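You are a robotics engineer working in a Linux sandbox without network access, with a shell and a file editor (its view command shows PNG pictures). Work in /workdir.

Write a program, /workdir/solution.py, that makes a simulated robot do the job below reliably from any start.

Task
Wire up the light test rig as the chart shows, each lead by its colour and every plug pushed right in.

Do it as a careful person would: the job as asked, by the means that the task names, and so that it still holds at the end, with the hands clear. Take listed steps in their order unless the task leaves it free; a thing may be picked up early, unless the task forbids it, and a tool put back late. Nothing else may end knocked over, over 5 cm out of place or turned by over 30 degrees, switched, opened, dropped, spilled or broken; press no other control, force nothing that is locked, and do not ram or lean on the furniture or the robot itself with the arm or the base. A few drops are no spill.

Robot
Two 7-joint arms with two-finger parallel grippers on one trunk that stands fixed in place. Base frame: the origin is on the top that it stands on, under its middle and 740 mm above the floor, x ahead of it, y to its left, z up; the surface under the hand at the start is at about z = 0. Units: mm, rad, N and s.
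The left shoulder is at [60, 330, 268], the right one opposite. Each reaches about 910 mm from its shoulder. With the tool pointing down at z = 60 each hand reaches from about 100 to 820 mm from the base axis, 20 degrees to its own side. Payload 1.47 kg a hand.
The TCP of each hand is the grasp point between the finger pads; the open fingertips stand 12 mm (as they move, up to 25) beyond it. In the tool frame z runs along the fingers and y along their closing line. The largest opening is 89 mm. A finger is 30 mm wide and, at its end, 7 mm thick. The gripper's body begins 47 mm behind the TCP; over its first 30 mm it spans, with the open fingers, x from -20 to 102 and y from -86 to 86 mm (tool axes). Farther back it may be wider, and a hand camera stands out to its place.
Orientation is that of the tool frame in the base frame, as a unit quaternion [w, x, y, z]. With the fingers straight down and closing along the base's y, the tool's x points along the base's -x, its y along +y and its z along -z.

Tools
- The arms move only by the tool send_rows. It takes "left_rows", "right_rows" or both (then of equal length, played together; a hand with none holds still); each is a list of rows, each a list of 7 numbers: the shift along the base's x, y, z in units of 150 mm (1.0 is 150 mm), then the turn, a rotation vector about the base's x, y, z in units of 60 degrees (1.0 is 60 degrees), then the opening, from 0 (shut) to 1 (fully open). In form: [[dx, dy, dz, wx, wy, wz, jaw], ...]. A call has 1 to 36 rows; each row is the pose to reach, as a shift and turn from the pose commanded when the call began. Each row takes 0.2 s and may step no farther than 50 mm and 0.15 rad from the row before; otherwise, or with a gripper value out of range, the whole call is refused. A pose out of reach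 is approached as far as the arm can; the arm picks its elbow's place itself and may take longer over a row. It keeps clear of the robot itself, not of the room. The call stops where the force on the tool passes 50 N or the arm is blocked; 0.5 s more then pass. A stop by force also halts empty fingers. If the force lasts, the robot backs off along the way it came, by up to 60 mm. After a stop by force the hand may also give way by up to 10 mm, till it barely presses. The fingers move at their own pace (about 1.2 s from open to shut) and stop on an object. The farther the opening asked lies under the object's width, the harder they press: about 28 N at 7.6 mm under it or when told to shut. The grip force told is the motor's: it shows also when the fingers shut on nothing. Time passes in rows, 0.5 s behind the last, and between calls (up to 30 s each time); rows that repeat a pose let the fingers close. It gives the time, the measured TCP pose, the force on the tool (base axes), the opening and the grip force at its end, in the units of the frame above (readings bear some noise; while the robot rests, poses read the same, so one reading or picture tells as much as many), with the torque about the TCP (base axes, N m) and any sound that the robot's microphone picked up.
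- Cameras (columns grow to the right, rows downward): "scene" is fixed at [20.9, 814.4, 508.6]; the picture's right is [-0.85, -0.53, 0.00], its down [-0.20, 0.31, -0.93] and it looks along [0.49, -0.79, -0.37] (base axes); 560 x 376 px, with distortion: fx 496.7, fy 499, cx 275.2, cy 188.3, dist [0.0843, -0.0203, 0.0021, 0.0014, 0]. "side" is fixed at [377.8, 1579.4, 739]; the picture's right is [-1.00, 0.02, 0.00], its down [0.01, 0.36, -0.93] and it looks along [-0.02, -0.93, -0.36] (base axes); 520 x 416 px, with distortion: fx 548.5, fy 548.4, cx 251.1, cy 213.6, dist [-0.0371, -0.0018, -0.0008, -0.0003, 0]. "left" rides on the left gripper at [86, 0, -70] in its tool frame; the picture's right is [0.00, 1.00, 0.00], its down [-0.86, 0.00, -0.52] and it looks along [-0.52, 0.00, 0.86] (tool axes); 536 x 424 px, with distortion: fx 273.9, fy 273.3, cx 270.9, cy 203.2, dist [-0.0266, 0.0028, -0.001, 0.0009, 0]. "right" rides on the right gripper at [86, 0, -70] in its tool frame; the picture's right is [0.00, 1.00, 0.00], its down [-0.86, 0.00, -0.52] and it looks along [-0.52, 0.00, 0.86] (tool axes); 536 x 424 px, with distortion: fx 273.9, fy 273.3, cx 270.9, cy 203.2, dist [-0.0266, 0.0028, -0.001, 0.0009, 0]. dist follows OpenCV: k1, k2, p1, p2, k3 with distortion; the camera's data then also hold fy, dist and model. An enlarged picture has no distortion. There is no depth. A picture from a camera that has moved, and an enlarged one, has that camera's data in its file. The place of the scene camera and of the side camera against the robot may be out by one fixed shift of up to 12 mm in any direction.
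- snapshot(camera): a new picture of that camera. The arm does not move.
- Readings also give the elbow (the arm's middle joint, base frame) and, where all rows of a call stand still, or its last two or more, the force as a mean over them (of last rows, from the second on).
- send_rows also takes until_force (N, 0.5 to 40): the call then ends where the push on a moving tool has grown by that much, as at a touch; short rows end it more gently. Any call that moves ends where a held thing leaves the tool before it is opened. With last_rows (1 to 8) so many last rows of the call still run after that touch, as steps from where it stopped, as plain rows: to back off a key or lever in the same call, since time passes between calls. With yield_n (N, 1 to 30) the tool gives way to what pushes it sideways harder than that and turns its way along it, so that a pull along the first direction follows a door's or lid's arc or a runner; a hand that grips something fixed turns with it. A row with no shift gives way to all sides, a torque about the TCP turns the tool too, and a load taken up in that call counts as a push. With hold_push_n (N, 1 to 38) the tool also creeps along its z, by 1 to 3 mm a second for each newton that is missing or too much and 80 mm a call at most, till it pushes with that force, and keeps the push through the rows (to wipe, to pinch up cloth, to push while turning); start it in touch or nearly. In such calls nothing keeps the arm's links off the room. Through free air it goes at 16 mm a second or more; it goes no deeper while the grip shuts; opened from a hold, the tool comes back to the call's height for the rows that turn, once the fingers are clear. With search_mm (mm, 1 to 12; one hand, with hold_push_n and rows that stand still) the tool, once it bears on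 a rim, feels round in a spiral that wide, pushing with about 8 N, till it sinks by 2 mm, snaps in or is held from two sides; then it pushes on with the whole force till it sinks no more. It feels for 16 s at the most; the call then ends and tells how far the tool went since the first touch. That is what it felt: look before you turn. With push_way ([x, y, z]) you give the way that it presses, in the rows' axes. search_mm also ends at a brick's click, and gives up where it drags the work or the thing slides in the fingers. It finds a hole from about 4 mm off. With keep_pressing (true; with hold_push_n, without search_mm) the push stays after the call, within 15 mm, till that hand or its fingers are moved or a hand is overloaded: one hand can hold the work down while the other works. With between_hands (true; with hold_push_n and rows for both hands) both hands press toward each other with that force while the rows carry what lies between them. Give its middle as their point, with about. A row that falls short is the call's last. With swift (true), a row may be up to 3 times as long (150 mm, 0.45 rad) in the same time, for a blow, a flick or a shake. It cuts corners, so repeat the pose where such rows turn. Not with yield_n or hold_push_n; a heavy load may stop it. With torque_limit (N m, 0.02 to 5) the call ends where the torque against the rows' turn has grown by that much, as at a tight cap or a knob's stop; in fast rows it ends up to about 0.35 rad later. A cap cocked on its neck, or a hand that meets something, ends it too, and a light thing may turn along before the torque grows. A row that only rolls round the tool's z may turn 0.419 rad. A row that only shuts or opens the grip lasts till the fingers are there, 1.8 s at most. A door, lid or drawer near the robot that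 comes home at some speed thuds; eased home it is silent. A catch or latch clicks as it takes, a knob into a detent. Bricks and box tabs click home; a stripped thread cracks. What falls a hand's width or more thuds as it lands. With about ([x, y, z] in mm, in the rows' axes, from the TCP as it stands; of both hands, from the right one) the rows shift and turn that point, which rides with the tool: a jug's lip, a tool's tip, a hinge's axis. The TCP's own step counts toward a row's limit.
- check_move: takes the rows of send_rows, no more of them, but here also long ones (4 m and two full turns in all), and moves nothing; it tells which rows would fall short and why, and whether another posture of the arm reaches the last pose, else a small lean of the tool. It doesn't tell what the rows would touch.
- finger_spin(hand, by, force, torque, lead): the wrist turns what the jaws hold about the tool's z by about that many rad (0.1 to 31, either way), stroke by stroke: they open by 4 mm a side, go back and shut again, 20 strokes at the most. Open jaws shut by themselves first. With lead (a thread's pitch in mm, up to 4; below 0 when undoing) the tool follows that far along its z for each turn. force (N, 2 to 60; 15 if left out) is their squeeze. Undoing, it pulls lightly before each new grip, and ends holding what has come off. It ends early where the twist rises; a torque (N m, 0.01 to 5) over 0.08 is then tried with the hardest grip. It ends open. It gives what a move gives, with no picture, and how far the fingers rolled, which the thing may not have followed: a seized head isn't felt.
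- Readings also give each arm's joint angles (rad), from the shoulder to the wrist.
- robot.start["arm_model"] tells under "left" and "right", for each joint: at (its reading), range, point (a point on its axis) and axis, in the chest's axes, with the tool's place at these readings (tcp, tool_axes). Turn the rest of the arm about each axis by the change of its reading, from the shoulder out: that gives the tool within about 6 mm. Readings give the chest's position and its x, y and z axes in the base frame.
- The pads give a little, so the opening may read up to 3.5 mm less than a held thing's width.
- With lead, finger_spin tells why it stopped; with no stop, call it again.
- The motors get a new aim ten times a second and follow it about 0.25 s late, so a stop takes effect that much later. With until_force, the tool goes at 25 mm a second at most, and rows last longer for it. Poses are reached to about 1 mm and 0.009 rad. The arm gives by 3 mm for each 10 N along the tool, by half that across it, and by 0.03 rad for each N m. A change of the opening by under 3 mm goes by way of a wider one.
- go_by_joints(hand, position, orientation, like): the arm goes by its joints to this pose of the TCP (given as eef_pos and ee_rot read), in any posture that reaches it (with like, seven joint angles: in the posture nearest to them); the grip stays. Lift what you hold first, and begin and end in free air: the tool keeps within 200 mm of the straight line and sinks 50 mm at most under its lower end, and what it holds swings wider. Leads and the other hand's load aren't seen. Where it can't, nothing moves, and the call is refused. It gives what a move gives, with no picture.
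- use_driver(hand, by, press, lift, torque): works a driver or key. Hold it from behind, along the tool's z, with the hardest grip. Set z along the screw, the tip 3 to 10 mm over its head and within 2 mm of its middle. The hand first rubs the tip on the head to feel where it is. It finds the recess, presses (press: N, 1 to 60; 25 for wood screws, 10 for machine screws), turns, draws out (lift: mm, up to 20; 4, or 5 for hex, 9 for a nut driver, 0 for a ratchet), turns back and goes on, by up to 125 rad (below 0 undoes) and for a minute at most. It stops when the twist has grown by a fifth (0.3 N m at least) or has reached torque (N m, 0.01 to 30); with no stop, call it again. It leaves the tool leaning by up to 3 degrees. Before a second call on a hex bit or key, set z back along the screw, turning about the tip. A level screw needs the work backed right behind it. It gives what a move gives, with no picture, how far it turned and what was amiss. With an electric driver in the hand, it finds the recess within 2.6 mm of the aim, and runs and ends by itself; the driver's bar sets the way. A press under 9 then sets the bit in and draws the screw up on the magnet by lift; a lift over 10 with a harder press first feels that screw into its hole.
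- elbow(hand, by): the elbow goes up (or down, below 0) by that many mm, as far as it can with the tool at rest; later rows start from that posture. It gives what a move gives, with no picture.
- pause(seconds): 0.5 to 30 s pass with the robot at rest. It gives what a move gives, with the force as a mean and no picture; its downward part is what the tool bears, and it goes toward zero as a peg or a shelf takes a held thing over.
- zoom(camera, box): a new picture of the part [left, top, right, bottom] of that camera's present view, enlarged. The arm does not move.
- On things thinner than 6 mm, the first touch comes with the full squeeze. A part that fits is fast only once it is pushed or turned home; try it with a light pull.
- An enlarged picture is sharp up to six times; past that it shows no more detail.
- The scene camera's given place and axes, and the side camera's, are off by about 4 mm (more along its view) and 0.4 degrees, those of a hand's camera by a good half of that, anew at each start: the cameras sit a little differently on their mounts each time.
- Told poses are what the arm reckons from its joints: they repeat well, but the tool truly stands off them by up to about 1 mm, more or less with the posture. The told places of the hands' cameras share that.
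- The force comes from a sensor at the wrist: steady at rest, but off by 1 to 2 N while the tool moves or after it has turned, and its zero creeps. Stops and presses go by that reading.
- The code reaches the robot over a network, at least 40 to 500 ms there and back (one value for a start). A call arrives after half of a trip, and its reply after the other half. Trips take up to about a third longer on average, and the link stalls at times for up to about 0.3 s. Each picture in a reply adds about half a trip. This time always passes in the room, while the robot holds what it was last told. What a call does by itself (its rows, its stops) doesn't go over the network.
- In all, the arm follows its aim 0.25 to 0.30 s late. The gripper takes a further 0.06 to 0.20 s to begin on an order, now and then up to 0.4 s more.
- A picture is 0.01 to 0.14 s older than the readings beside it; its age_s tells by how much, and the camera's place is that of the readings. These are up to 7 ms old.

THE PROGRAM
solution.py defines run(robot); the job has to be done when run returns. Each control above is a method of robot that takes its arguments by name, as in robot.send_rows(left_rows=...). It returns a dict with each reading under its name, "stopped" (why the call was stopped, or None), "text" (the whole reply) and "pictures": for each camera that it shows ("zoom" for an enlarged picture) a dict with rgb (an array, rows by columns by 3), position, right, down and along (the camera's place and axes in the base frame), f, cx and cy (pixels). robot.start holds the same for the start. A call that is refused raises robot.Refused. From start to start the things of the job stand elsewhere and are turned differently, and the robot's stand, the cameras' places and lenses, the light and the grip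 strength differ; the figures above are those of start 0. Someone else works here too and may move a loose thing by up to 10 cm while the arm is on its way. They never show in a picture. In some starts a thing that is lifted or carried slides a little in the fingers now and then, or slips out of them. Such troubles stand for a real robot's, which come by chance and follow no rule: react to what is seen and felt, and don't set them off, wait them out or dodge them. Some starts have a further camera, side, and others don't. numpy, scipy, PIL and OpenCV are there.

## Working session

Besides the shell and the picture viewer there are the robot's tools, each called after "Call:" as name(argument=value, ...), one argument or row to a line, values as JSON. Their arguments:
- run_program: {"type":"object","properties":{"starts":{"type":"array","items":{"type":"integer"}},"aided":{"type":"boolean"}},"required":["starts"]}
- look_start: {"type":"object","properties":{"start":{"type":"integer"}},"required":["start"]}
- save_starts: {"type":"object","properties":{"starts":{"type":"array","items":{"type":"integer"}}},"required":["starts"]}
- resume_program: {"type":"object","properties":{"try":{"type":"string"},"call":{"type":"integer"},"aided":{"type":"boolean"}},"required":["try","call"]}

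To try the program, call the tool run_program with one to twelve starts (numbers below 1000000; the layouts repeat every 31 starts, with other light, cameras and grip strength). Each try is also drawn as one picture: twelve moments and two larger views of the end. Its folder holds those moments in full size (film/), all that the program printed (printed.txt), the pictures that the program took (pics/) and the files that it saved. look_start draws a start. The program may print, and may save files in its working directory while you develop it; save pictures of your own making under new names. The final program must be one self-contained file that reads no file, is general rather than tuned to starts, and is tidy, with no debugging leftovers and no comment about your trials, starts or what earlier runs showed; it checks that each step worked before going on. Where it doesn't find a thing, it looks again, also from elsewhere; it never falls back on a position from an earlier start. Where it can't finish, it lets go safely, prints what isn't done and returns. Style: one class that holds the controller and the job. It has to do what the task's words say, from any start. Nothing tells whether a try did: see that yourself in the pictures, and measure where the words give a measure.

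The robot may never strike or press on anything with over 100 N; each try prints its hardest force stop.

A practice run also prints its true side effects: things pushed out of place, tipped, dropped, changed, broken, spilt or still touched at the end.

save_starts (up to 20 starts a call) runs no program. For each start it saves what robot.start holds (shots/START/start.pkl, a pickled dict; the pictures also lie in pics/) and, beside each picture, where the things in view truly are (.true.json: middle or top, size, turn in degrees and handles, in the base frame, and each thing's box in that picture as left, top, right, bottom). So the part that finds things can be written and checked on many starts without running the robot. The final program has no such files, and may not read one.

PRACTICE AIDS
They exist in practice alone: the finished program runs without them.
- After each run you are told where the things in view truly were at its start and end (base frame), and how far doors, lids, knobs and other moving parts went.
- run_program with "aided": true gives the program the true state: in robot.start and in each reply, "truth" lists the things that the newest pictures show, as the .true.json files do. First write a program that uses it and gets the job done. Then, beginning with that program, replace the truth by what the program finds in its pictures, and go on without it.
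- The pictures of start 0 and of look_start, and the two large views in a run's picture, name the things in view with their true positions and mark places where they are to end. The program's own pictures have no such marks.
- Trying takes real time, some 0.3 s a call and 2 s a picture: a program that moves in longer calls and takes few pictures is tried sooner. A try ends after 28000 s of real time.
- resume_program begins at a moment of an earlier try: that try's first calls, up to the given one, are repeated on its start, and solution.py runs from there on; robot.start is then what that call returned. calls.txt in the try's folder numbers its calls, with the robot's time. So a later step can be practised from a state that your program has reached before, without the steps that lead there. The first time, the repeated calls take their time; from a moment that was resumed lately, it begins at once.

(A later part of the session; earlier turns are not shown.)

```bash
cd /workdir && head -c 29000 dev/p4.py
```

```text
    # ------------------------------------------------------------------ planning

    @staticmethod
    def pin_way(tilt):
        """Where the pin of a plug that was pinched with this tilt points, in the tool frame."""
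        return np.array([-np.cos(np.radians(tilt)), 0.0, np.sin(np.radians(tilt))])

    def holding(self, hold, centre, yaw, roll):
        """The pose that puts the held point at centre."""
        pose = np.r_[centre, yaw, hold.tilt, roll]
        return self.shifted(pose, -self.frame(pose)[1] @ hold.offset)

    def crowding(self, bench, colour, pose, radius):
        """The leads that lie where the fingertips come down about a thing of this colour and radius, and for each
        whether it may lie across the thing: it touches that, and has been lifted or shows on both its sides.
        Near the rig a lead may hang in the air, and then it shows farther ahead than it is."""
        ahead, found = 17 + np.clip((130 + self.depth(pose[:3])) / 4, 0, 20), {}
        for name, points in bench.covered.items():
            along, across = self.offsets(points, pose[:3], pose[3]).T
            gaps = abs(across) - radius
            beside = (gaps > (5 if name == colour else 2)) & (gaps < 11 + 0.45 * radius) & (abs(along) < 37)
            under = beside & (along > -17) & (along < (ahead if self.plugged(name) else 17))
            if under.sum() > 7:
                both_sides = min((across[beside] > 0).sum(), (across[beside] < 0).sum()) > 5
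                found[name] = gaps[under].min() < 7 and (name in self.lifted - {colour} or both_sides)
        return found

    @staticmethod
    def sure_plugs(seen):
        return [plug for plug in seen.plugs if plug.score > 0.78]

    def hemmed_in(self, bench, plug, pose):
        """Whether another plug is in the way of the fingers."""
        others = [(other.point, other.yaw) for other in self.sure_plugs(bench)
                  if np.linalg.norm(other.point - plug.point) > 10]
        others += [(socket.point - 22 * self.face.inward, self.face.yaw) for socket in self.wiring if socket.seated]
        return any(np.all(abs(self.offsets(point + length * self.heading(yaw), pose[:3], pose[3])) < (19, 25))
                   for point, yaw in others for length in range(-20, 21, 5))

    def pinches(self, bench, plug, length=BARREL_BEYOND_GRIP, bearing=0):
        """The grips on a lying plug's barrel that there is room for, the most upright first. The plug's middle is
        a length beyond the grip, its yaw a bearing from the hand's. The fingertips stay above what lies beside it."""
        upright = np.r_[plug.point - length * self.heading(plug.yaw), plug.yaw - bearing, 0, 0]
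        crowd = self.crowding(bench, plug.colour, upright, BARREL_RADIUS)
        if self.hemmed_in(bench, plug, upright) or any(crowd.values()):
            return
        floor = 2 * CABLE_RADIUS * bool(crowd)
        for roll in ROLLS[:1] if floor else ROLLS:
            tilt, lean = 2 if floor else max(TILT - abs(roll) / 2, 0), np.radians(abs(roll))
            lowest = (TIP_BEYOND_GRIP + 0.2 * tilt) * np.cos(lean) + (PINCH_OPEN / 2 + 6.5) * np.sin(lean)
            shallower = (lowest + floor + 0.8 - BARREL_RADIUS) / np.cos(lean)
            hold = Item(offset=length * self.heading(bearing)[0] * self.pin_way(tilt) + [0, 0, shallower], tilt=tilt)
            pose = self.holding(hold, plug.point, upright[3], roll)
            if self.fits(pose, PINCH_OPEN):
                yield Item(plug=plug, pose=pose, hold=hold, length=length, bearing=bearing, take=self.pinch_plug)

    def times_tried(self, grip):
        return sum(np.linalg.norm(grip.pose[:3] - pose[:3]) < max(6, grip.length / 4) for pose in self.tried)

    def fetches(self, hand, grip):
        return self.descents(hand, [self.drawn_back(grip.pose, HOVER), grip.pose], PINCH_OPEN)

    def plugged(self, colour):
        """The sockets that hold a plug of this lead."""
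        return [socket for socket in self.wiring if socket.colour == colour and socket.seated]

    def span(self, colour):
        """How far apart a lead's sockets are."""
        return np.ptp([socket.point @ self.face.along for socket in self.wiring if socket.colour == colour])

    def slack(self, colour, point):
        """How much cable a lead has to spare between its plugged-in end and a point behind its loose plug."""
        cable = max(SHORT_LEAD - 120, self.span(colour) + 90)
        return min((cable - np.linalg.norm(socket.point - (BARREL_HALF + TAIL) * self.face.inward - point)
                    for socket in self.plugged(colour)), default=np.inf)

    def tether(self, colour, start, length=BARREL_BEYOND_GRIP, bearing=0):
        """A test that a lead, held a length from its loose plug, does not tug at its other end more than at start."""
        behind = max(TAIL - length, 30)

        def spare(pose):
            return self.slack(colour, pose[:3] - behind * self.heading(pose[3] + bearing))

        least = min(length + behind - TAIL, spare(start) - 12)
        return lambda pose: spare(pose) > least

    def before_socket(self, hold, socket, standoff, roll):
        """The pose that holds the plug's pin a standoff in front of a socket. An upright hand leans back a little,
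        as much as it gives way in the push."""
        pin = Item(offset=hold.offset + (BARREL_HALF + PIN_LENGTH[socket.colour]) * self.pin_way(hold.tilt),
                   tilt=np.clip(TILT, hold.tilt, hold.tilt + GIVE))
        return self.holding(pin, socket.point - standoff * self.face.inward, self.face.yaw, roll)

    def route_to_socket(self, hand, hold, socket, after=None):
        """A way to lift a pinched plug and bring it to where the camera sees its socket past the fingers."""
        start = self.pose(hand) if after is None else after.end
        allowed = self.tether(socket.colour, start)
        lift = [self.drawn_back(start, 55)] if start[2] < HOVER else []
        near_side = np.copysign(47, (start[:3] - socket.point) @ self.face.along) * self.face.along
        for roll, side in itertools.product(SOCKET_ROLLS, (near_side, -near_side)):
            near, home = (self.before_socket(hold, socket, gap, roll) for gap in (6, -PIN_LENGTH[socket.colour]))
            above = self.shifted(near, 32 * UP - 8 * self.face.inward)
            lookout = self.shifted(above, side)
            path = self.fits(home, PINCH_OPEN) and self.route(hand, [lookout], 14, after, lift, allowed)
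            push = path and self.route(hand, [above, near, home], PINCH_OPEN, path, direct=True)
            if push and self.steadiness(push.joints) > (0.4 if after is None else 0.47):
                path.cost += abs(roll) / 2
                return path
        return None

    def plans(self, hand, bench, plug, socket):
        """The ways for a hand to pinch a plug and bring it to a socket, the most upright pinch first."""
        for grip in self.pinches(bench, plug):
            fetch = None
            for fetch in self.fetches(hand, grip) if self.times_tried(grip) < 2 else []:
                carry = self.route_to_socket(hand, grip.hold, socket, fetch)
                if carry:
                    yield Item(hand=hand, grip=grip, socket=socket, fetch=fetch, twin=None,
                               cost=fetch.cost / 3 + carry.cost + 2 * abs(grip.pose[5]))
            if fetch:
                return

    def plan_plugging(self, bench, lead):
        """The cheapest way for either hand to bring one of a lead's plugs to one of its sockets, or None.
        The outer socket goes first, as only one hand may reach it, and the lead's ends had better not cross.
        A twin plug that lies too near the rig for the hands is hoisted away from there on the way."""
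        def side(thing, pair, yaw):
            return (thing.point - np.mean([one.point for one in pair], axis=0)) @ self.heading(yaw + 90)

        def cost(plan):
            plug, socket = plan.grip.plug, plan.socket
            crossed = side(plug, lead.plugs, plug.yaw) * side(socket, lead.sockets, self.face.yaw) < 0
            stranded = plan.twin is not None and not self.route_to_hoist(bench, plan, plan.fetch)
            return plan.cost - 0.4 * abs(socket.point[1]) + 15 * crossed + 60 * stranded

        plans = [plan for hand, plug, socket in itertools.product(HANDS, lead.plugs, lead.sockets)
                 for plan in itertools.islice(self.plans(hand, bench, plug, socket), 1)]
        for plan, twin in itertools.product(plans, lead.plugs):
            if twin is not plan.grip.plug and self.depth(twin.point) > -CRAMPED:
                plan.twin = twin
        return min(plans, key=cost, default=None)

    def covers(self, colour, points):
        """How likely a lead's loop, once both its ends are in, is to lie across a loose plug at these points."""
        middle = np.mean([socket.point for socket in self.wiring if socket.colour == colour], axis=0)
        reach = self.offsets(points, middle, self.face.yaw) / (LOOP_REACH, self.span(colour) / 2 + 35)
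        return np.clip((1.1 - np.linalg.norm(reach, axis=-1)) / 0.3, 0, 1)

    def leads(self, bench):
        """The colour, loose plugs and free sockets of each unfinished lead, in the order of the work: a lead that is
        begun, then those whose plugs the others would cover, and last a long one, which sweeps the bench.
        One that has made no headway waits for the others."""
        leads = []
        for colour in COLOURS:
            sockets = [socket for socket in self.free_sockets() if socket.colour == colour]
            plugs = [plug for plug in bench.plugs if plug.colour == colour][:len(sockets)]
            if sockets:
                rank = (self.rounds[colour] // 7, len(sockets), self.span(colour) > LOOP_REACH)
                leads.append(Item(colour=colour, plugs=plugs, sockets=sockets, rank=rank))

        def risk(order):
            return sum(self.covers(first.colour, plug.point) + 10 * (first.rank > later.rank)
                       for first, later in itertools.combinations(order, 2) for plug in later.plugs)

        return min(itertools.permutations(leads), key=risk)

    # ------------------------------------------------------------------ plugging in

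    def lower_onto(self, hand, pose):
        """Bring the open fingers down to a pose, gently at the end. Gives how far above it they were stopped."""
        self.follow(hand, self.route(hand, [self.drawn_back(pose, 18)], self.opening[hand], direct=True))
        self.nudge(hand, pose, pace=4, until_force=5)
        return self.pose(hand)[2] - pose[2]

    def shut(self, hand):
        self.set_opening(hand, 0.0)
        return self.state[hand + "_gripper_width"]

    def see_plug(self, hand, plug):
        """Look again at the plug under the hand, which may have been moved meanwhile. Gives it and its surroundings."""
        view = self.look(hand, plug.point, 45)
        patch = self.find_leads(view, plug.point - 60, (120, 120))
        self.note("hover", *[(p.colour, p.point[:2], p.yaw, p.score) for p in patch.plugs])
        for seen in patch.plugs:
            if (seen.colour == plug.colour and np.linalg.norm(seen.point - plug.point) < 14
                    and abs(self.wrap(seen.yaw - plug.yaw)) < 25):
                return self.refine_plug(view, seen), patch
        raise Setback(f"the {plug.colour} plug is not where it was seen")

    def pinch_plug(self, hand, grip):
        """From above a plug, come down and pinch its barrel. Gives the hold."""
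        plug, patch = self.see_plug(hand, grip.plug)
        poses = [pinch.pose for pinch in self.pinches(patch, plug, grip.length, grip.bearing)]
        pose = min(poses, key=lambda pose: abs(pose[5] - grip.pose[5]), default=None)
        self.note("pinch", pose)
        if pose is None or self.lower_onto(hand, pose) > 3:
            raise Setback(f"something is in the fingers' way beside the {plug.colour} plug")
        if abs(pose[5]) > 6:
            self.set_opening(hand, 17.0)
            self.nudge(hand, self.drawn_back(pose, -3.5), pace=1, until_force=4)
        if not 12 < self.shut(hand) < 15.2:
            raise Setback(f"the fingers did not close on the {plug.colour} plug alone")
        offset = (plug.point - self.pose(hand)[:3]) @ self.tool(hand)[1]
        return Item(offset=offset * [1, 0, 1], tilt=self.pose(hand)[4])

    def settle(self, hand, pose):
        """Go to a nearby pose and take out what the arm falls short of it."""
        aim = pose
        for _ in range(3):
            stop = self.nudge(hand, aim, pace=12, until_force=TUG)
            if stop:
                raise Setback(stop)
            error = pose[:3] - self.pose(hand)[:3]
            if np.linalg.norm(np.cross(error, self.face.inward)) < 0.5:
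                return
            aim = self.shifted(aim, 0.9 * error)

    def check_hold(self, hand, hold):
        """The hold as it is now, or None if the plug has slid too far to be pushed in."""
        if self.state[hand + "_gripper_width"] < 10:
            raise Setback("the plug slipped out of the fingers")
        hold = self.see_hold(hand, hold)
        proud = hold.offset @ self.pin_way(hold.tilt)
        return hold if hold.found > 0.3 and 3 < proud < 13 and -6 < hold.tilt < 32 else None

    def insert(self, hand, hold, socket, force):
        """Line the held plug up with its socket and push it in. Gives whether it snapped home."""
        roll = self.pose(hand)[5]
        point, found = self.see_socket(hand, socket)
        if found < 0.35:
            self.nudge(hand, self.shifted(self.pose(hand), 20 * UP - 20 * self.face.inward))
            point, found = self.see_socket(hand, socket)
        if found > 0.35:
            socket.point = point - self.depth(point) * self.face.inward
        near, home = (self.before_socket(hold, socket, gap, roll) for gap in (3, -PIN_LENGTH[socket.colour]))
        pushing = self.inverse(hand, self.joints(hand), home)
        if pushing is None or self.steadiness(pushing) < 0.36 or not self.fits(home, 2 * BARREL_RADIUS):
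            return False
        if self.nudge(hand, self.shifted(near, 15 * UP - 5 * self.face.inward), until_force=TUG):
            raise Setback(f"the {socket.colour} lead is caught")
        self.settle(hand, near)
        self.send(hand, [self.pose_of(*self.aim[hand])] * 8, hold_push_n=force, push_way=self.face.inward.tolist(),
                  search_mm=4)
        self.note("pushed", self.sounds()[-1:] == ["snap"], (self.pose(hand) - near)[0] - 3, self.pose(hand) - near)
        if self.sounds()[-1:] == ["snap"]:
            return True
        gone = (self.pose(hand) - near)[:3] @ self.face.inward
        self.nudge(hand, self.shifted(self.pose(hand), -(gone + 8) * self.face.inward), pace=4)
        return False

    def seated_pinch(self, socket, roll):
        """The grip on the plug in a socket."""
        hold = Item(offset=BARREL_BEYOND_GRIP * self.pin_way(TILT) - [0, 0, 1], tilt=TILT)
        pose = self.before_socket(hold, socket, -PIN_LENGTH[socket.colour], roll)
        plug = Item(colour=socket.colour, point=socket.point)
        return Item(plug=plug, pose=pose, hold=hold, length=BARREL_BEYOND_GRIP, bearing=0, take=self.draw_out)

    def press_home(self, hand, socket, pose):
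        """From above a socket, feel whether it holds a plug, and press that in until it goes no farther."""
        if self.lower_onto(hand, pose) < 5:
            socket.seated = self.shut(hand) > 10
            if socket.seated:
                self.nudge(hand, self.shifted(pose, 16 * self.face.inward), pace=1.2, until_force=14)
            self.note("pressed", socket.number, socket.seated, self.pose(hand)[0] - pose[0])
            self.set_opening(hand, PINCH_OPEN)
        self.nudge(hand, self.drawn_back(pose, 45))

    def draw_out(self, hand, grip):
        """From above a lead's one plugged-in end, pinch the plug and pull it out. Gives the hold."""
        if self.lower_onto(hand, grip.pose) > 5:
            raise Setback(f"something is in the fingers' way at the {grip.plug.colour} plug's socket")
        self.shut(hand)
        self.plugged(grip.plug.colour)[0].seated = False
        self.nudge(hand, self.shifted(grip.pose, -30 * self.face.inward), pace=3)
        self.popped = False
        if self.state[hand + "_gripper_width"] < 10:
            raise Setback(f"the {grip.plug.colour} plug is not in the fingers")
        return grip.hold

    def plug_in(self, hand, hold, socket):
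        """Carry the held plug to its socket and push it in, with the hand leaning as the plug lies in it.
        Gives whether it is in."""
        for force in PUSH_FORCES:
            path = hold and not socket.seated and self.route_to_socket(hand, hold, socket)
            if not path:
                break
            self.carry(hand, path)
            planned, hold = hold, self.check_hold(hand, hold)
            if hold and abs(hold.tilt - planned.tilt) < 7:
                socket.seated = self.insert(hand, hold, socket, force)
        return socket.seated

    # ------------------------------------------------------------------ laying a plug in the clear

    @staticmethod
    def lengths_along(cable, origin):
        """How far along a cable each of its points is from an origin; the way may skip short hidden pieces."""
        tree = cKDTree(np.vstack([origin, cable])[:, :2])
        steps = tree.sparse_distance_matrix(tree, 45).tocsr()
        steps.data += 2 * np.maximum(steps.data - 18, 0)
        return dijkstra(steps, indices=0)[1:]

    def loose_ends(self, bench, lead):
        """A lead's loose plugs. If its second one does not show clearly after several looks, the place where its cable
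        goes out of sight stands in for that."""
        yield from lead.plugs
        if self.rounds[lead.colour] > 4 and not self.sure_plugs(lead):
            for socket in self.plugged(lead.colour):
                cable = np.vstack([socket.point - 60 * self.face.inward, bench.covered[lead.colour]])
                lengths = np.nan_to_num(self.lengths_along(cable, socket.point - 30 * self.face.inward), posinf=0)
                yield Item(colour=lead.colour, point=cable[lengths.argmax()], yaw=0.0, score=0.0)

    def cable_grips(self, bench, plug):
        """Grips on a plug's cable, nearest first."""
        cable = bench.covered[plug.colour]
        for other in self.sure_plugs(bench):
            cable = cable[np.linalg.norm(cable - other.point, axis=1) > 20]
        lengths = 25 + self.lengths_along(cable, plug.point - 25 * self.heading(plug.yaw))
        places = [Item(point=point, yaw=0, score=-length) for point, length in zip(cable, lengths) if 46 < length < 300]
        for place in self.distinct(places, 9):
            piece = cable[np.linalg.norm(cable - place.point, axis=1) < 11]
            for yaw in self.yaw_of(np.linalg.svd(piece - piece.mean(axis=0))[2][0]) + np.array([0, 180]):
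                pose = np.r_[piece.mean(axis=0)[:2], TIP_BEYOND_GRIP - 1, yaw, 0, 0]
                if len(piece) > 7 and not self.crowding(bench, plug.colour, pose, CABLE_RADIUS):
                    yield Item(plug=plug, pose=pose, length=-place.score, take=self.pinch_cable,
                               bearing=self.yaw_of(plug.point - pose[:3]) - yaw)

    def grips(self, bench, plug):
        """Grips to move a plug by. Those at its nose come last, as they hook a lead that lies across its tail."""
        def on_barrel(*lengths):
            for length, bearing in itertools.product(lengths if plug.score else (), (0, 180)):
                yield from itertools.islice(self.pinches(bench, plug, length, bearing), 3)

        return itertools.chain(on_barrel(BARREL_BEYOND_GRIP), self.cable_grips(bench, plug), on_barrel(*NOSE_GRIPS))

    def free_spots(self, bench, plug, length, room):
        """Spots to lay a plug on with a length of cable behind it, best first:
        with room around them, close by, well away from the rig and the loops to come, and in both hands' reach."""
        along, depths = self.face.along, np.arange(45 + room, 300, 15)
        spots = self.grid(self.face.point, -self.face.inward, depths, along, np.arange(-390, 391, 15))
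        spots = spots[self.on_open_bench(spots + (room + 25) * along) & self.on_open_bench(spots - 150 * along)]
        clutter = [points for colour, points in bench.covered.items() if colour != plug.colour]
        clutter += [other.point + np.outer([-25, 0, 25], self.heading(other.yaw)) for other in bench.plugs]
        earlier = itertools.takewhile(lambda lead: lead.colour != plug.colour, bench.leads)
        scores = (8 * np.minimum(cKDTree(np.vstack(clutter)).query(spots)[0], room)
                  - 300 * sum(self.covers(lead.colour, spots) for lead in earlier)
                  - np.linalg.norm(spots - plug.point, axis=1)
                  - 2 * np.maximum(110 + room + self.depth(spots), 0)
                  - 2 * np.maximum(abs(spots[:, 1]) - 180, 0) - 3 * np.maximum(200 + length - spots[:, 0], 0))
        return self.distinct([Item(point=spot, yaw=0, score=score) for spot, score in zip(spots, scores)
                              if self.slack(plug.colour, spot) > 0], 25)[:12]

    def route_to_clearing(self, hand, bench, grip, yaw, after=None):
        """A way to lift a held lead and lay it so that its plug trails onto a free spot with a given yaw,
        without winding the cable round the fingers."""
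        start = self.pose(hand) if after is None else after.end
        allowed, length = self.tether(grip.plug.colour, start, grip.length, grip.bearing), grip.length
        winds = length > TAIL and abs(self.wrap(yaw - grip.bearing - start[3])) > 95
        for spot in [] if winds else self.free_spots(bench, grip.plug, length, 45):
            end = np.r_[spot.point - length * self.heading(yaw) + 11 * UP, yaw - grip.bearing, start[4], 0]
            top = np.r_[spot.point - min(length, 30) * self.heading(yaw) + (length / 2 + 55) * UP, end[3:]]
            path = self.on_open_bench(end[:3]) and self.route(hand, [top, end], PINCH_OPEN, after,
                                                              [self.drawn_back(start, 45)], allowed)
            if path:
                return path
        return None

    def laying_yaws(self, yaw):
        """The yaws that a plug may be laid with, the nearest to its own first."""
        return sorted(self.face.yaw + np.array(LAYING_TURNS), key=lambda other: abs(self.wrap(other - yaw)))

    def lay_down(self, hand, bench, grip):
        """Lay the held lead's plug on a free spot."""
        yaws = self.laying_yaws(self.pose(hand)[3] + grip.bearing)
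        path = next(filter(None, (self.route_to_clearing(hand, bench, grip, yaw) for yaw in yaws)), None)
        if path is None:
            raise Setback(f"there is no room to lay the {grip.plug.colour} plug in the clear")
        self.carry(hand, path, legs=-1)
        self.lower_onto(hand, path.end)
        self.set_opening(hand, WIDE_OPEN if self.fits(path.end, FULL_OPEN) else PINCH_OPEN)

    def plan_clearing(self, bench, lead, far):
        """An untried way to lay a lead's plug in the clear, by a grip near it or far from it; None if there is none."""
        near = max(80, self.span(lead.colour) / 2)
        for plug in self.loose_ends(bench, lead):
            grips = (grip for grip in self.grips(bench, plug) if (grip.length > near) == far)
            plans = (Item(hand=hand, grip=grip, socket=None, fetch=fetch, twin=None)
                     for grip in grips if not self.times_tried(grip)
                     for hand in HANDS for fetch in itertools.islice(self.fetches(hand, grip), 1))
            for plan in itertools.islice(plans, 20):
                if any(self.route_to_clearing(plan.hand, bench, plan.grip, yaw, plan.fetch)
                       for yaw in self.laying_yaws(plan.grip.pose[3] + plan.grip.bearing)):
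                    return plan
        return None

    def plan_making_room(self, bench, lead):
        """Before a lead is begun, a way to move a later lead's plug from where its loop will lie; None if none is."""
        if self.plugged(lead.colour) or self.rounds[lead.colour] > 3:
            return None
        for later in itertools.takewhile(lambda other: other is not lead, bench.leads[::-1]):
            plugs = [plug for plug in self.sure_plugs(later) if self.covers(lead.colour, plug.point) > 0.55]
            if plugs:
                return self.plan_clearing(bench, Item(colour=later.colour, plugs=plugs), far=False)
        return None

    def route_to_hoist(self, bench, plan, after=None):
        """A way to lift a lead by the held plug until its twin hangs over a free spot, and to let that down there."""
        hand, start = plan.hand, self.pose(plan.hand) if after is None else after.end
        bench = Item(covered=bench.covered, leads=bench.leads,
                     plugs=[plug for plug in bench.plugs if plug.colour != plan.twin.colour])
        for spot, yaw in itertools.product(self.free_spots(bench, plan.twin, 0, 75), (start[3], 60, -60, 0)):
            goals = [np.r_[spot.point + 45 * self.heading(yaw) + (SHORT_LEAD + height) * UP, yaw, start[4], 0]
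                     for height in (-40, 50, -30)]
            path = self.route(hand, goals, 14, after, [self.drawn_back(start, 55)])
            if path and self.route_to_socket(hand, plan.grip.hold, plan.socket, path):
                if after is None: self.note("hoist", plan.twin.point, spot.point, yaw)
                return path
        return None

    def plan_hoisting(self, bench, lead):
        """A way to draw out a lead's one plugged-in end, so as to hoist the other from where it cannot be taken."""
        for socket, roll, hand in itertools.product(self.plugged(lead.colour), SOCKET_ROLLS, HANDS):
            grip = self.seated_pinch(socket, roll)
            for twin in self.loose_ends(bench, lead) if self.times_tried(grip) < 2 else []:
                for fetch in self.fetches(hand, grip):
                    return Item(hand=hand, grip=grip, socket=socket, fetch=fetch, twin=twin)
        return None

    def pinch_cable(self, hand, grip):
        """From above a plug's cable, come down and pinch it."""
        pose, colour, self.opening[hand] = grip.pose, grip.plug.colour, CABLE_OPEN
        patch = self.find_leads(self.look(hand, pose[:3], 40), pose[:3] - 40, (80, 80))
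        cable = self.offsets(patch.covered[colour], pose[:3], pose[3])
        cable = cable[np.all(abs(cable) < (14, 11), axis=1)]
        if len(cable) < 8:
            raise Setback(f"the {colour} lead is not where it was seen")
        pose = self.shifted(pose, cable[:, 1].mean() * self.heading(pose[3] + 90))
        if set(self.crowding(patch, colour, pose, CABLE_RADIUS)) - {colour} or self.lower_onto(hand, pose) > 4:
            raise Setback(f"something is in the fingers' way beside the {colour} lead")
        if not 1 < self.shut(hand) < 6:
            raise Setback(f"the fingers did not close on the {colour} lead alone")

    # ------------------------------------------------------------------ the job

    def press_all(self, sockets):
        """Go along these sockets, note which hold a plug and press each plug home."""
        for socket in sockets:
            for hand, roll in itertools.product(HANDS[::1 if socket.point[1] > 0 else -1], SOCKET_ROLLS):
                pose = self.seated_pinch(socket, roll).pose
                path = self.approach(hand, [self.drawn_back(pose, 45), pose], PINCH_OPEN)
                if path:
                    self.opening[hand] = PINCH_OPEN
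                    self.follow(hand, path, legs=-1)
                    self.press_home(hand, socket, pose)
                    break

    def let_go(self):
        """Set down whatever a hand still holds and take both hands clear."""
        for hand in sorted(HANDS, key=lambda hand: self.pose(hand)[2]):
            if self.opening[hand] == 0:
                pose = self.pose(hand)
                back = np.clip(70 + self.depth(pose[:3]), 0, 30) * self.face.inward
                if self.state[hand + "_gripper_width"] > 1 and pose[2] > 20:
                    self.nudge(hand, self.shifted(pose, (15 - pose[2]) * UP - back), until_force=9)
                self.set_opening(hand, PINCH_OPEN)
            self.park(hand)

    def study_rig(self):
        self.idle += 1
        for hand in HANDS:
            self.calibrate(hand)
        self.find_face()
        self.find_sockets()
        self.read_chart()
        self.idle = 0

    def execute(self, bench, plan):
        """Fetch a plug and plug it in; if that is not planned or does not work out, lay it in the clear."""
        hand, grip = plan.hand, plan.grip
        self.note("plan" if plan.socket else "clear", hand, grip.plug.colour, grip.plug.point, plan.fetch.end, plan.socket.number if plan.socket else (grip.length, grip.bearing), getattr(plan, "cost", 0))
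        self.tried.append(grip.pose)
        self.opening[hand] = PINCH_OPEN
```

```bash
cd /workdir && tail -c +29001 dev/p4.py; cat dev/hooks.py; cat dev/final.py
```

```text
        self.follow(hand, plan.fetch, legs=-1)
        hold = grip.take(hand, grip)
        self.lifted.add(grip.plug.colour)
        hoist = plan.twin and self.route_to_hoist(bench, plan)
        if hoist:
            self.carry(hand, hoist, legs=-2)
            self.move(hand, hoist.end, hoist.waypoints[-2:], until_force=TUG)
        if plan.socket and self.plug_in(hand, hold, plan.socket):
            self.set_opening(hand, PINCH_OPEN)
        else:
            self.lay_down(hand, bench, grip)

    def handle_a_lead(self):
        """Plug in the next plug, or get it into the clear first. Gives whether anything could be done."""
        bench = self.survey_bench(0.45 * (self.idle % 3))
        bench.leads = self.leads(bench)
        for lead in bench.leads:
            self.rounds[lead.colour] += 1
            plan = (self.plan_making_room(bench, lead) or self.plan_plugging(bench, lead)
                    or self.plan_clearing(bench, lead, far=False) or self.plan_hoisting(bench, lead)
                    or self.plan_clearing(bench, lead, far=True))
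            if plan:
                self.idle = 0
                self.execute(bench, plan)
                return True
        return False

    def free_sockets(self):
        return [socket for socket in self.wiring if not socket.seated]

    def step(self):
        """Do the next thing that the job needs. Gives whether the job is done."""
        self.let_go()
        if not self.wiring:
            self.study_rig()
        elif self.popped or not self.free_sockets():
            self.popped = False
            self.press_all([socket for socket in self.wiring if socket.seated])
            self.let_go()
            return not self.free_sockets() and not self.popped
        elif not self.handle_a_lead():
            self.idle += 1
            self.tried.clear()
            self.note("idle", self.idle)
            if self.idle == 3:
                self.press_all(self.wiring)
        return False

    def attempt(self, action):
        try:
            return action()
        except (Setback, self.robot.Refused) as setback:
            print(f"Setback: {setback}.")
            self.note("SETBACK", setback)
            return False

    def work(self):
        for _ in range(MOST_STEPS):
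            if self.attempt(self.step) or self.idle > 5:
                break
        self.attempt(self.let_go)
        if not self.wiring:
            print("Not done: no lead is plugged in, as the sockets and the chart could not be made out.")
        for socket in self.free_sockets():
            print(f"Not done: the {socket.colour} plug is not in socket {socket.number} from the left.")

    def note(self, *what):
        pass


import json as _json, time as _time, sys as _sys
np.set_printoptions(precision=2, suppress=True, linewidth=200)
def _fmt(x):
    if isinstance(x, (tuple, list)): return '(' + ' '.join(_fmt(v) for v in x) + ')'
    if isinstance(x, np.ndarray): return '[' + ' '.join(f'{v:.1f}' if abs(v) > 0.2 else f'{v:.2f}' for v in x.ravel()) + ']'
    if isinstance(x, (float, np.floating)): return f'{x:.2f}'
    return str(x)
class Spy:
    def __init__(s, robot):
        s._r = robot; s.start = robot.start; s.Refused = robot.Refused; s.n = 0; s.job = None
        s.log = open('log.txt', 'w'); s.meta = open('meta.jsonl', 'w'); s.t0 = _time.time(); s.truth = None; s.seen = set()
    def say(s, *a): print(*a, file=s.log, flush=True)
    def __getattr__(s, name):
        def call(**kw):
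            names = []; f = _sys._getframe(1)
            while f and f.f_code.co_name != 'work':
                if f.f_code.co_name not in ('send', 'move', 'follow', 'step', 'look', 'nudge', 'go', 'plug_in', 'attempt', 'execute', 'handle_a_lead', 'study_rig', '<genexpr>'): names.append(f.f_code.co_name)
                f = f.f_back
            who = '<'.join(names[:3])
            r = getattr(s._r, name)(**kw); s.n += 1
            if name in ('zoom', 'snapshot'):
                p = list(r['pictures'].values())[0]; cam = kw['camera']
                cv2.imwrite(f'v{s.n:03d}.png', p['rgb'][..., ::-1]); s.pic = s.n
                m = {k: (v.tolist() if isinstance(v, np.ndarray) else v) for k, v in p.items() if k != 'rgb'}
                m.update(n=s.n, cam=cam, who=who, truth=r.get('truth'), lens=s.job.lens_shift[cam].tolist(), state={k: v for k, v in s.job.state.items() if k.startswith(('left_', 'right_'))})
                print(_json.dumps(m), file=s.meta, flush=True)
                near = [(t['name'], t['centre'], t['yaw'], t['tilt']) for t in r.get('truth') or [] if t['name'].endswith(' plug') and np.linalg.norm(np.array(t['centre'][:2]) - s.job.pose(cam)[:2]) < 32]
                s.say(f'#{s.n} {name} {cam} {who}', near or '')
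            elif 'clock' in r:
                h = kw.get('hand') or ('left' if 'left_rows' in kw else 'right')
                ax = Rotation.from_quat(np.roll(r[h + '_ee_rot'], -1)).as_matrix()
                extra = [l[:110] for l in r['text'].split('chest axes')[1].split('\n')[1:] if l not in s.seen]; s.seen.update(l for l in extra if 'so far' in l)
                s.say(f"#{s.n} t={r['clock']:.1f} ({_time.time()-s.t0:.0f}) {h} {who} n={len(kw.get(h+'_rows', []))} {_fmt(WiringJob.pose_of(np.array(r[h+'_eef_pos']), ax))} F{_fmt(np.array(r[h+'_force']))} w{r[h+'_gripper_width']} q{_fmt(np.round(r[h+'_joint angles'],1)) if name != 'send_rows' or len(kw[h+'_rows']) > 5 else ''} {extra or ''}")
            else: s.say(f'#{s.n}', name, r['text'], [k for k in r])
            return r
        return call
class DevJob(WiringJob):
    def note(self, *what): self.robot.say('   *', *[_fmt(w) for w in what])
    def fit(self, view, image, model, spread, knee):
        best, found = super().fit(view, image, model, spread, knee)
        im = np.clip(np.exp(view.image) - 4, 0, 255); im = (255 * (im / 255) ** 0.75).astype(np.uint8)[..., ::-1].copy()
        for line in model(best):
            for p in self.project(view, line): cv2.circle(im, tuple(int(x) for x in np.rint(p * 16)), 18, (255, 0, 255), -1, cv2.LINE_AA, 4)
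        cv2.putText(im, f'{_fmt(best)} {found:.2f}', (5, 410), 0, 0.7, (0, 255, 255), 2)
        cv2.imwrite(f'f{self.robot.pic:03d}_{_sys._getframe(1).f_code.co_name}.jpg', im)
        return best, found
    def look(self, hand, points, margin=0.0):
        view = super().look(hand, points, margin)
        import pickle
        f = _sys._getframe(1)
        keep = {k: v for k, v in self.__dict__.items() if k not in ('robot', 'cameras', 'state')}
        pickle.dump((keep, {k: v for k, v in f.f_locals.items() if k in ('hand', 'hold', 'socket', 'plug', 'pose', 'corner', 'size', 'middle')}), open(f's{self.robot.pic:03d}.pkl', 'wb'))
        return view
    def step(self):
        if _time.time() - self.robot.t0 > LIMIT: self.note('TIME LIMIT'); return True
        return super().step()
LIMIT = 3000
def run(robot):
    spy = Spy(robot); spy.job = DevJob(spy); spy.job.work()
import re
s=''.join(open(f'/workdir/dev/p{k}.py').read() for k in (1,2,3,4))
s=re.sub(r'^ *(if after is None: )?self\.note\(.*\n','',s,flags=re.M)
s=s[:s.index('\n    def note(')].rstrip()+'\n\n\ndef run(robot):\n    WiringJob(robot).work()\n'
open('/workdir/tmp/final.py','w').write(s)
for n,l in enumerate(s.split('\n'),1):
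    if len(l)>120: print(n,len(l),l.strip())
print(n,'lines')
```

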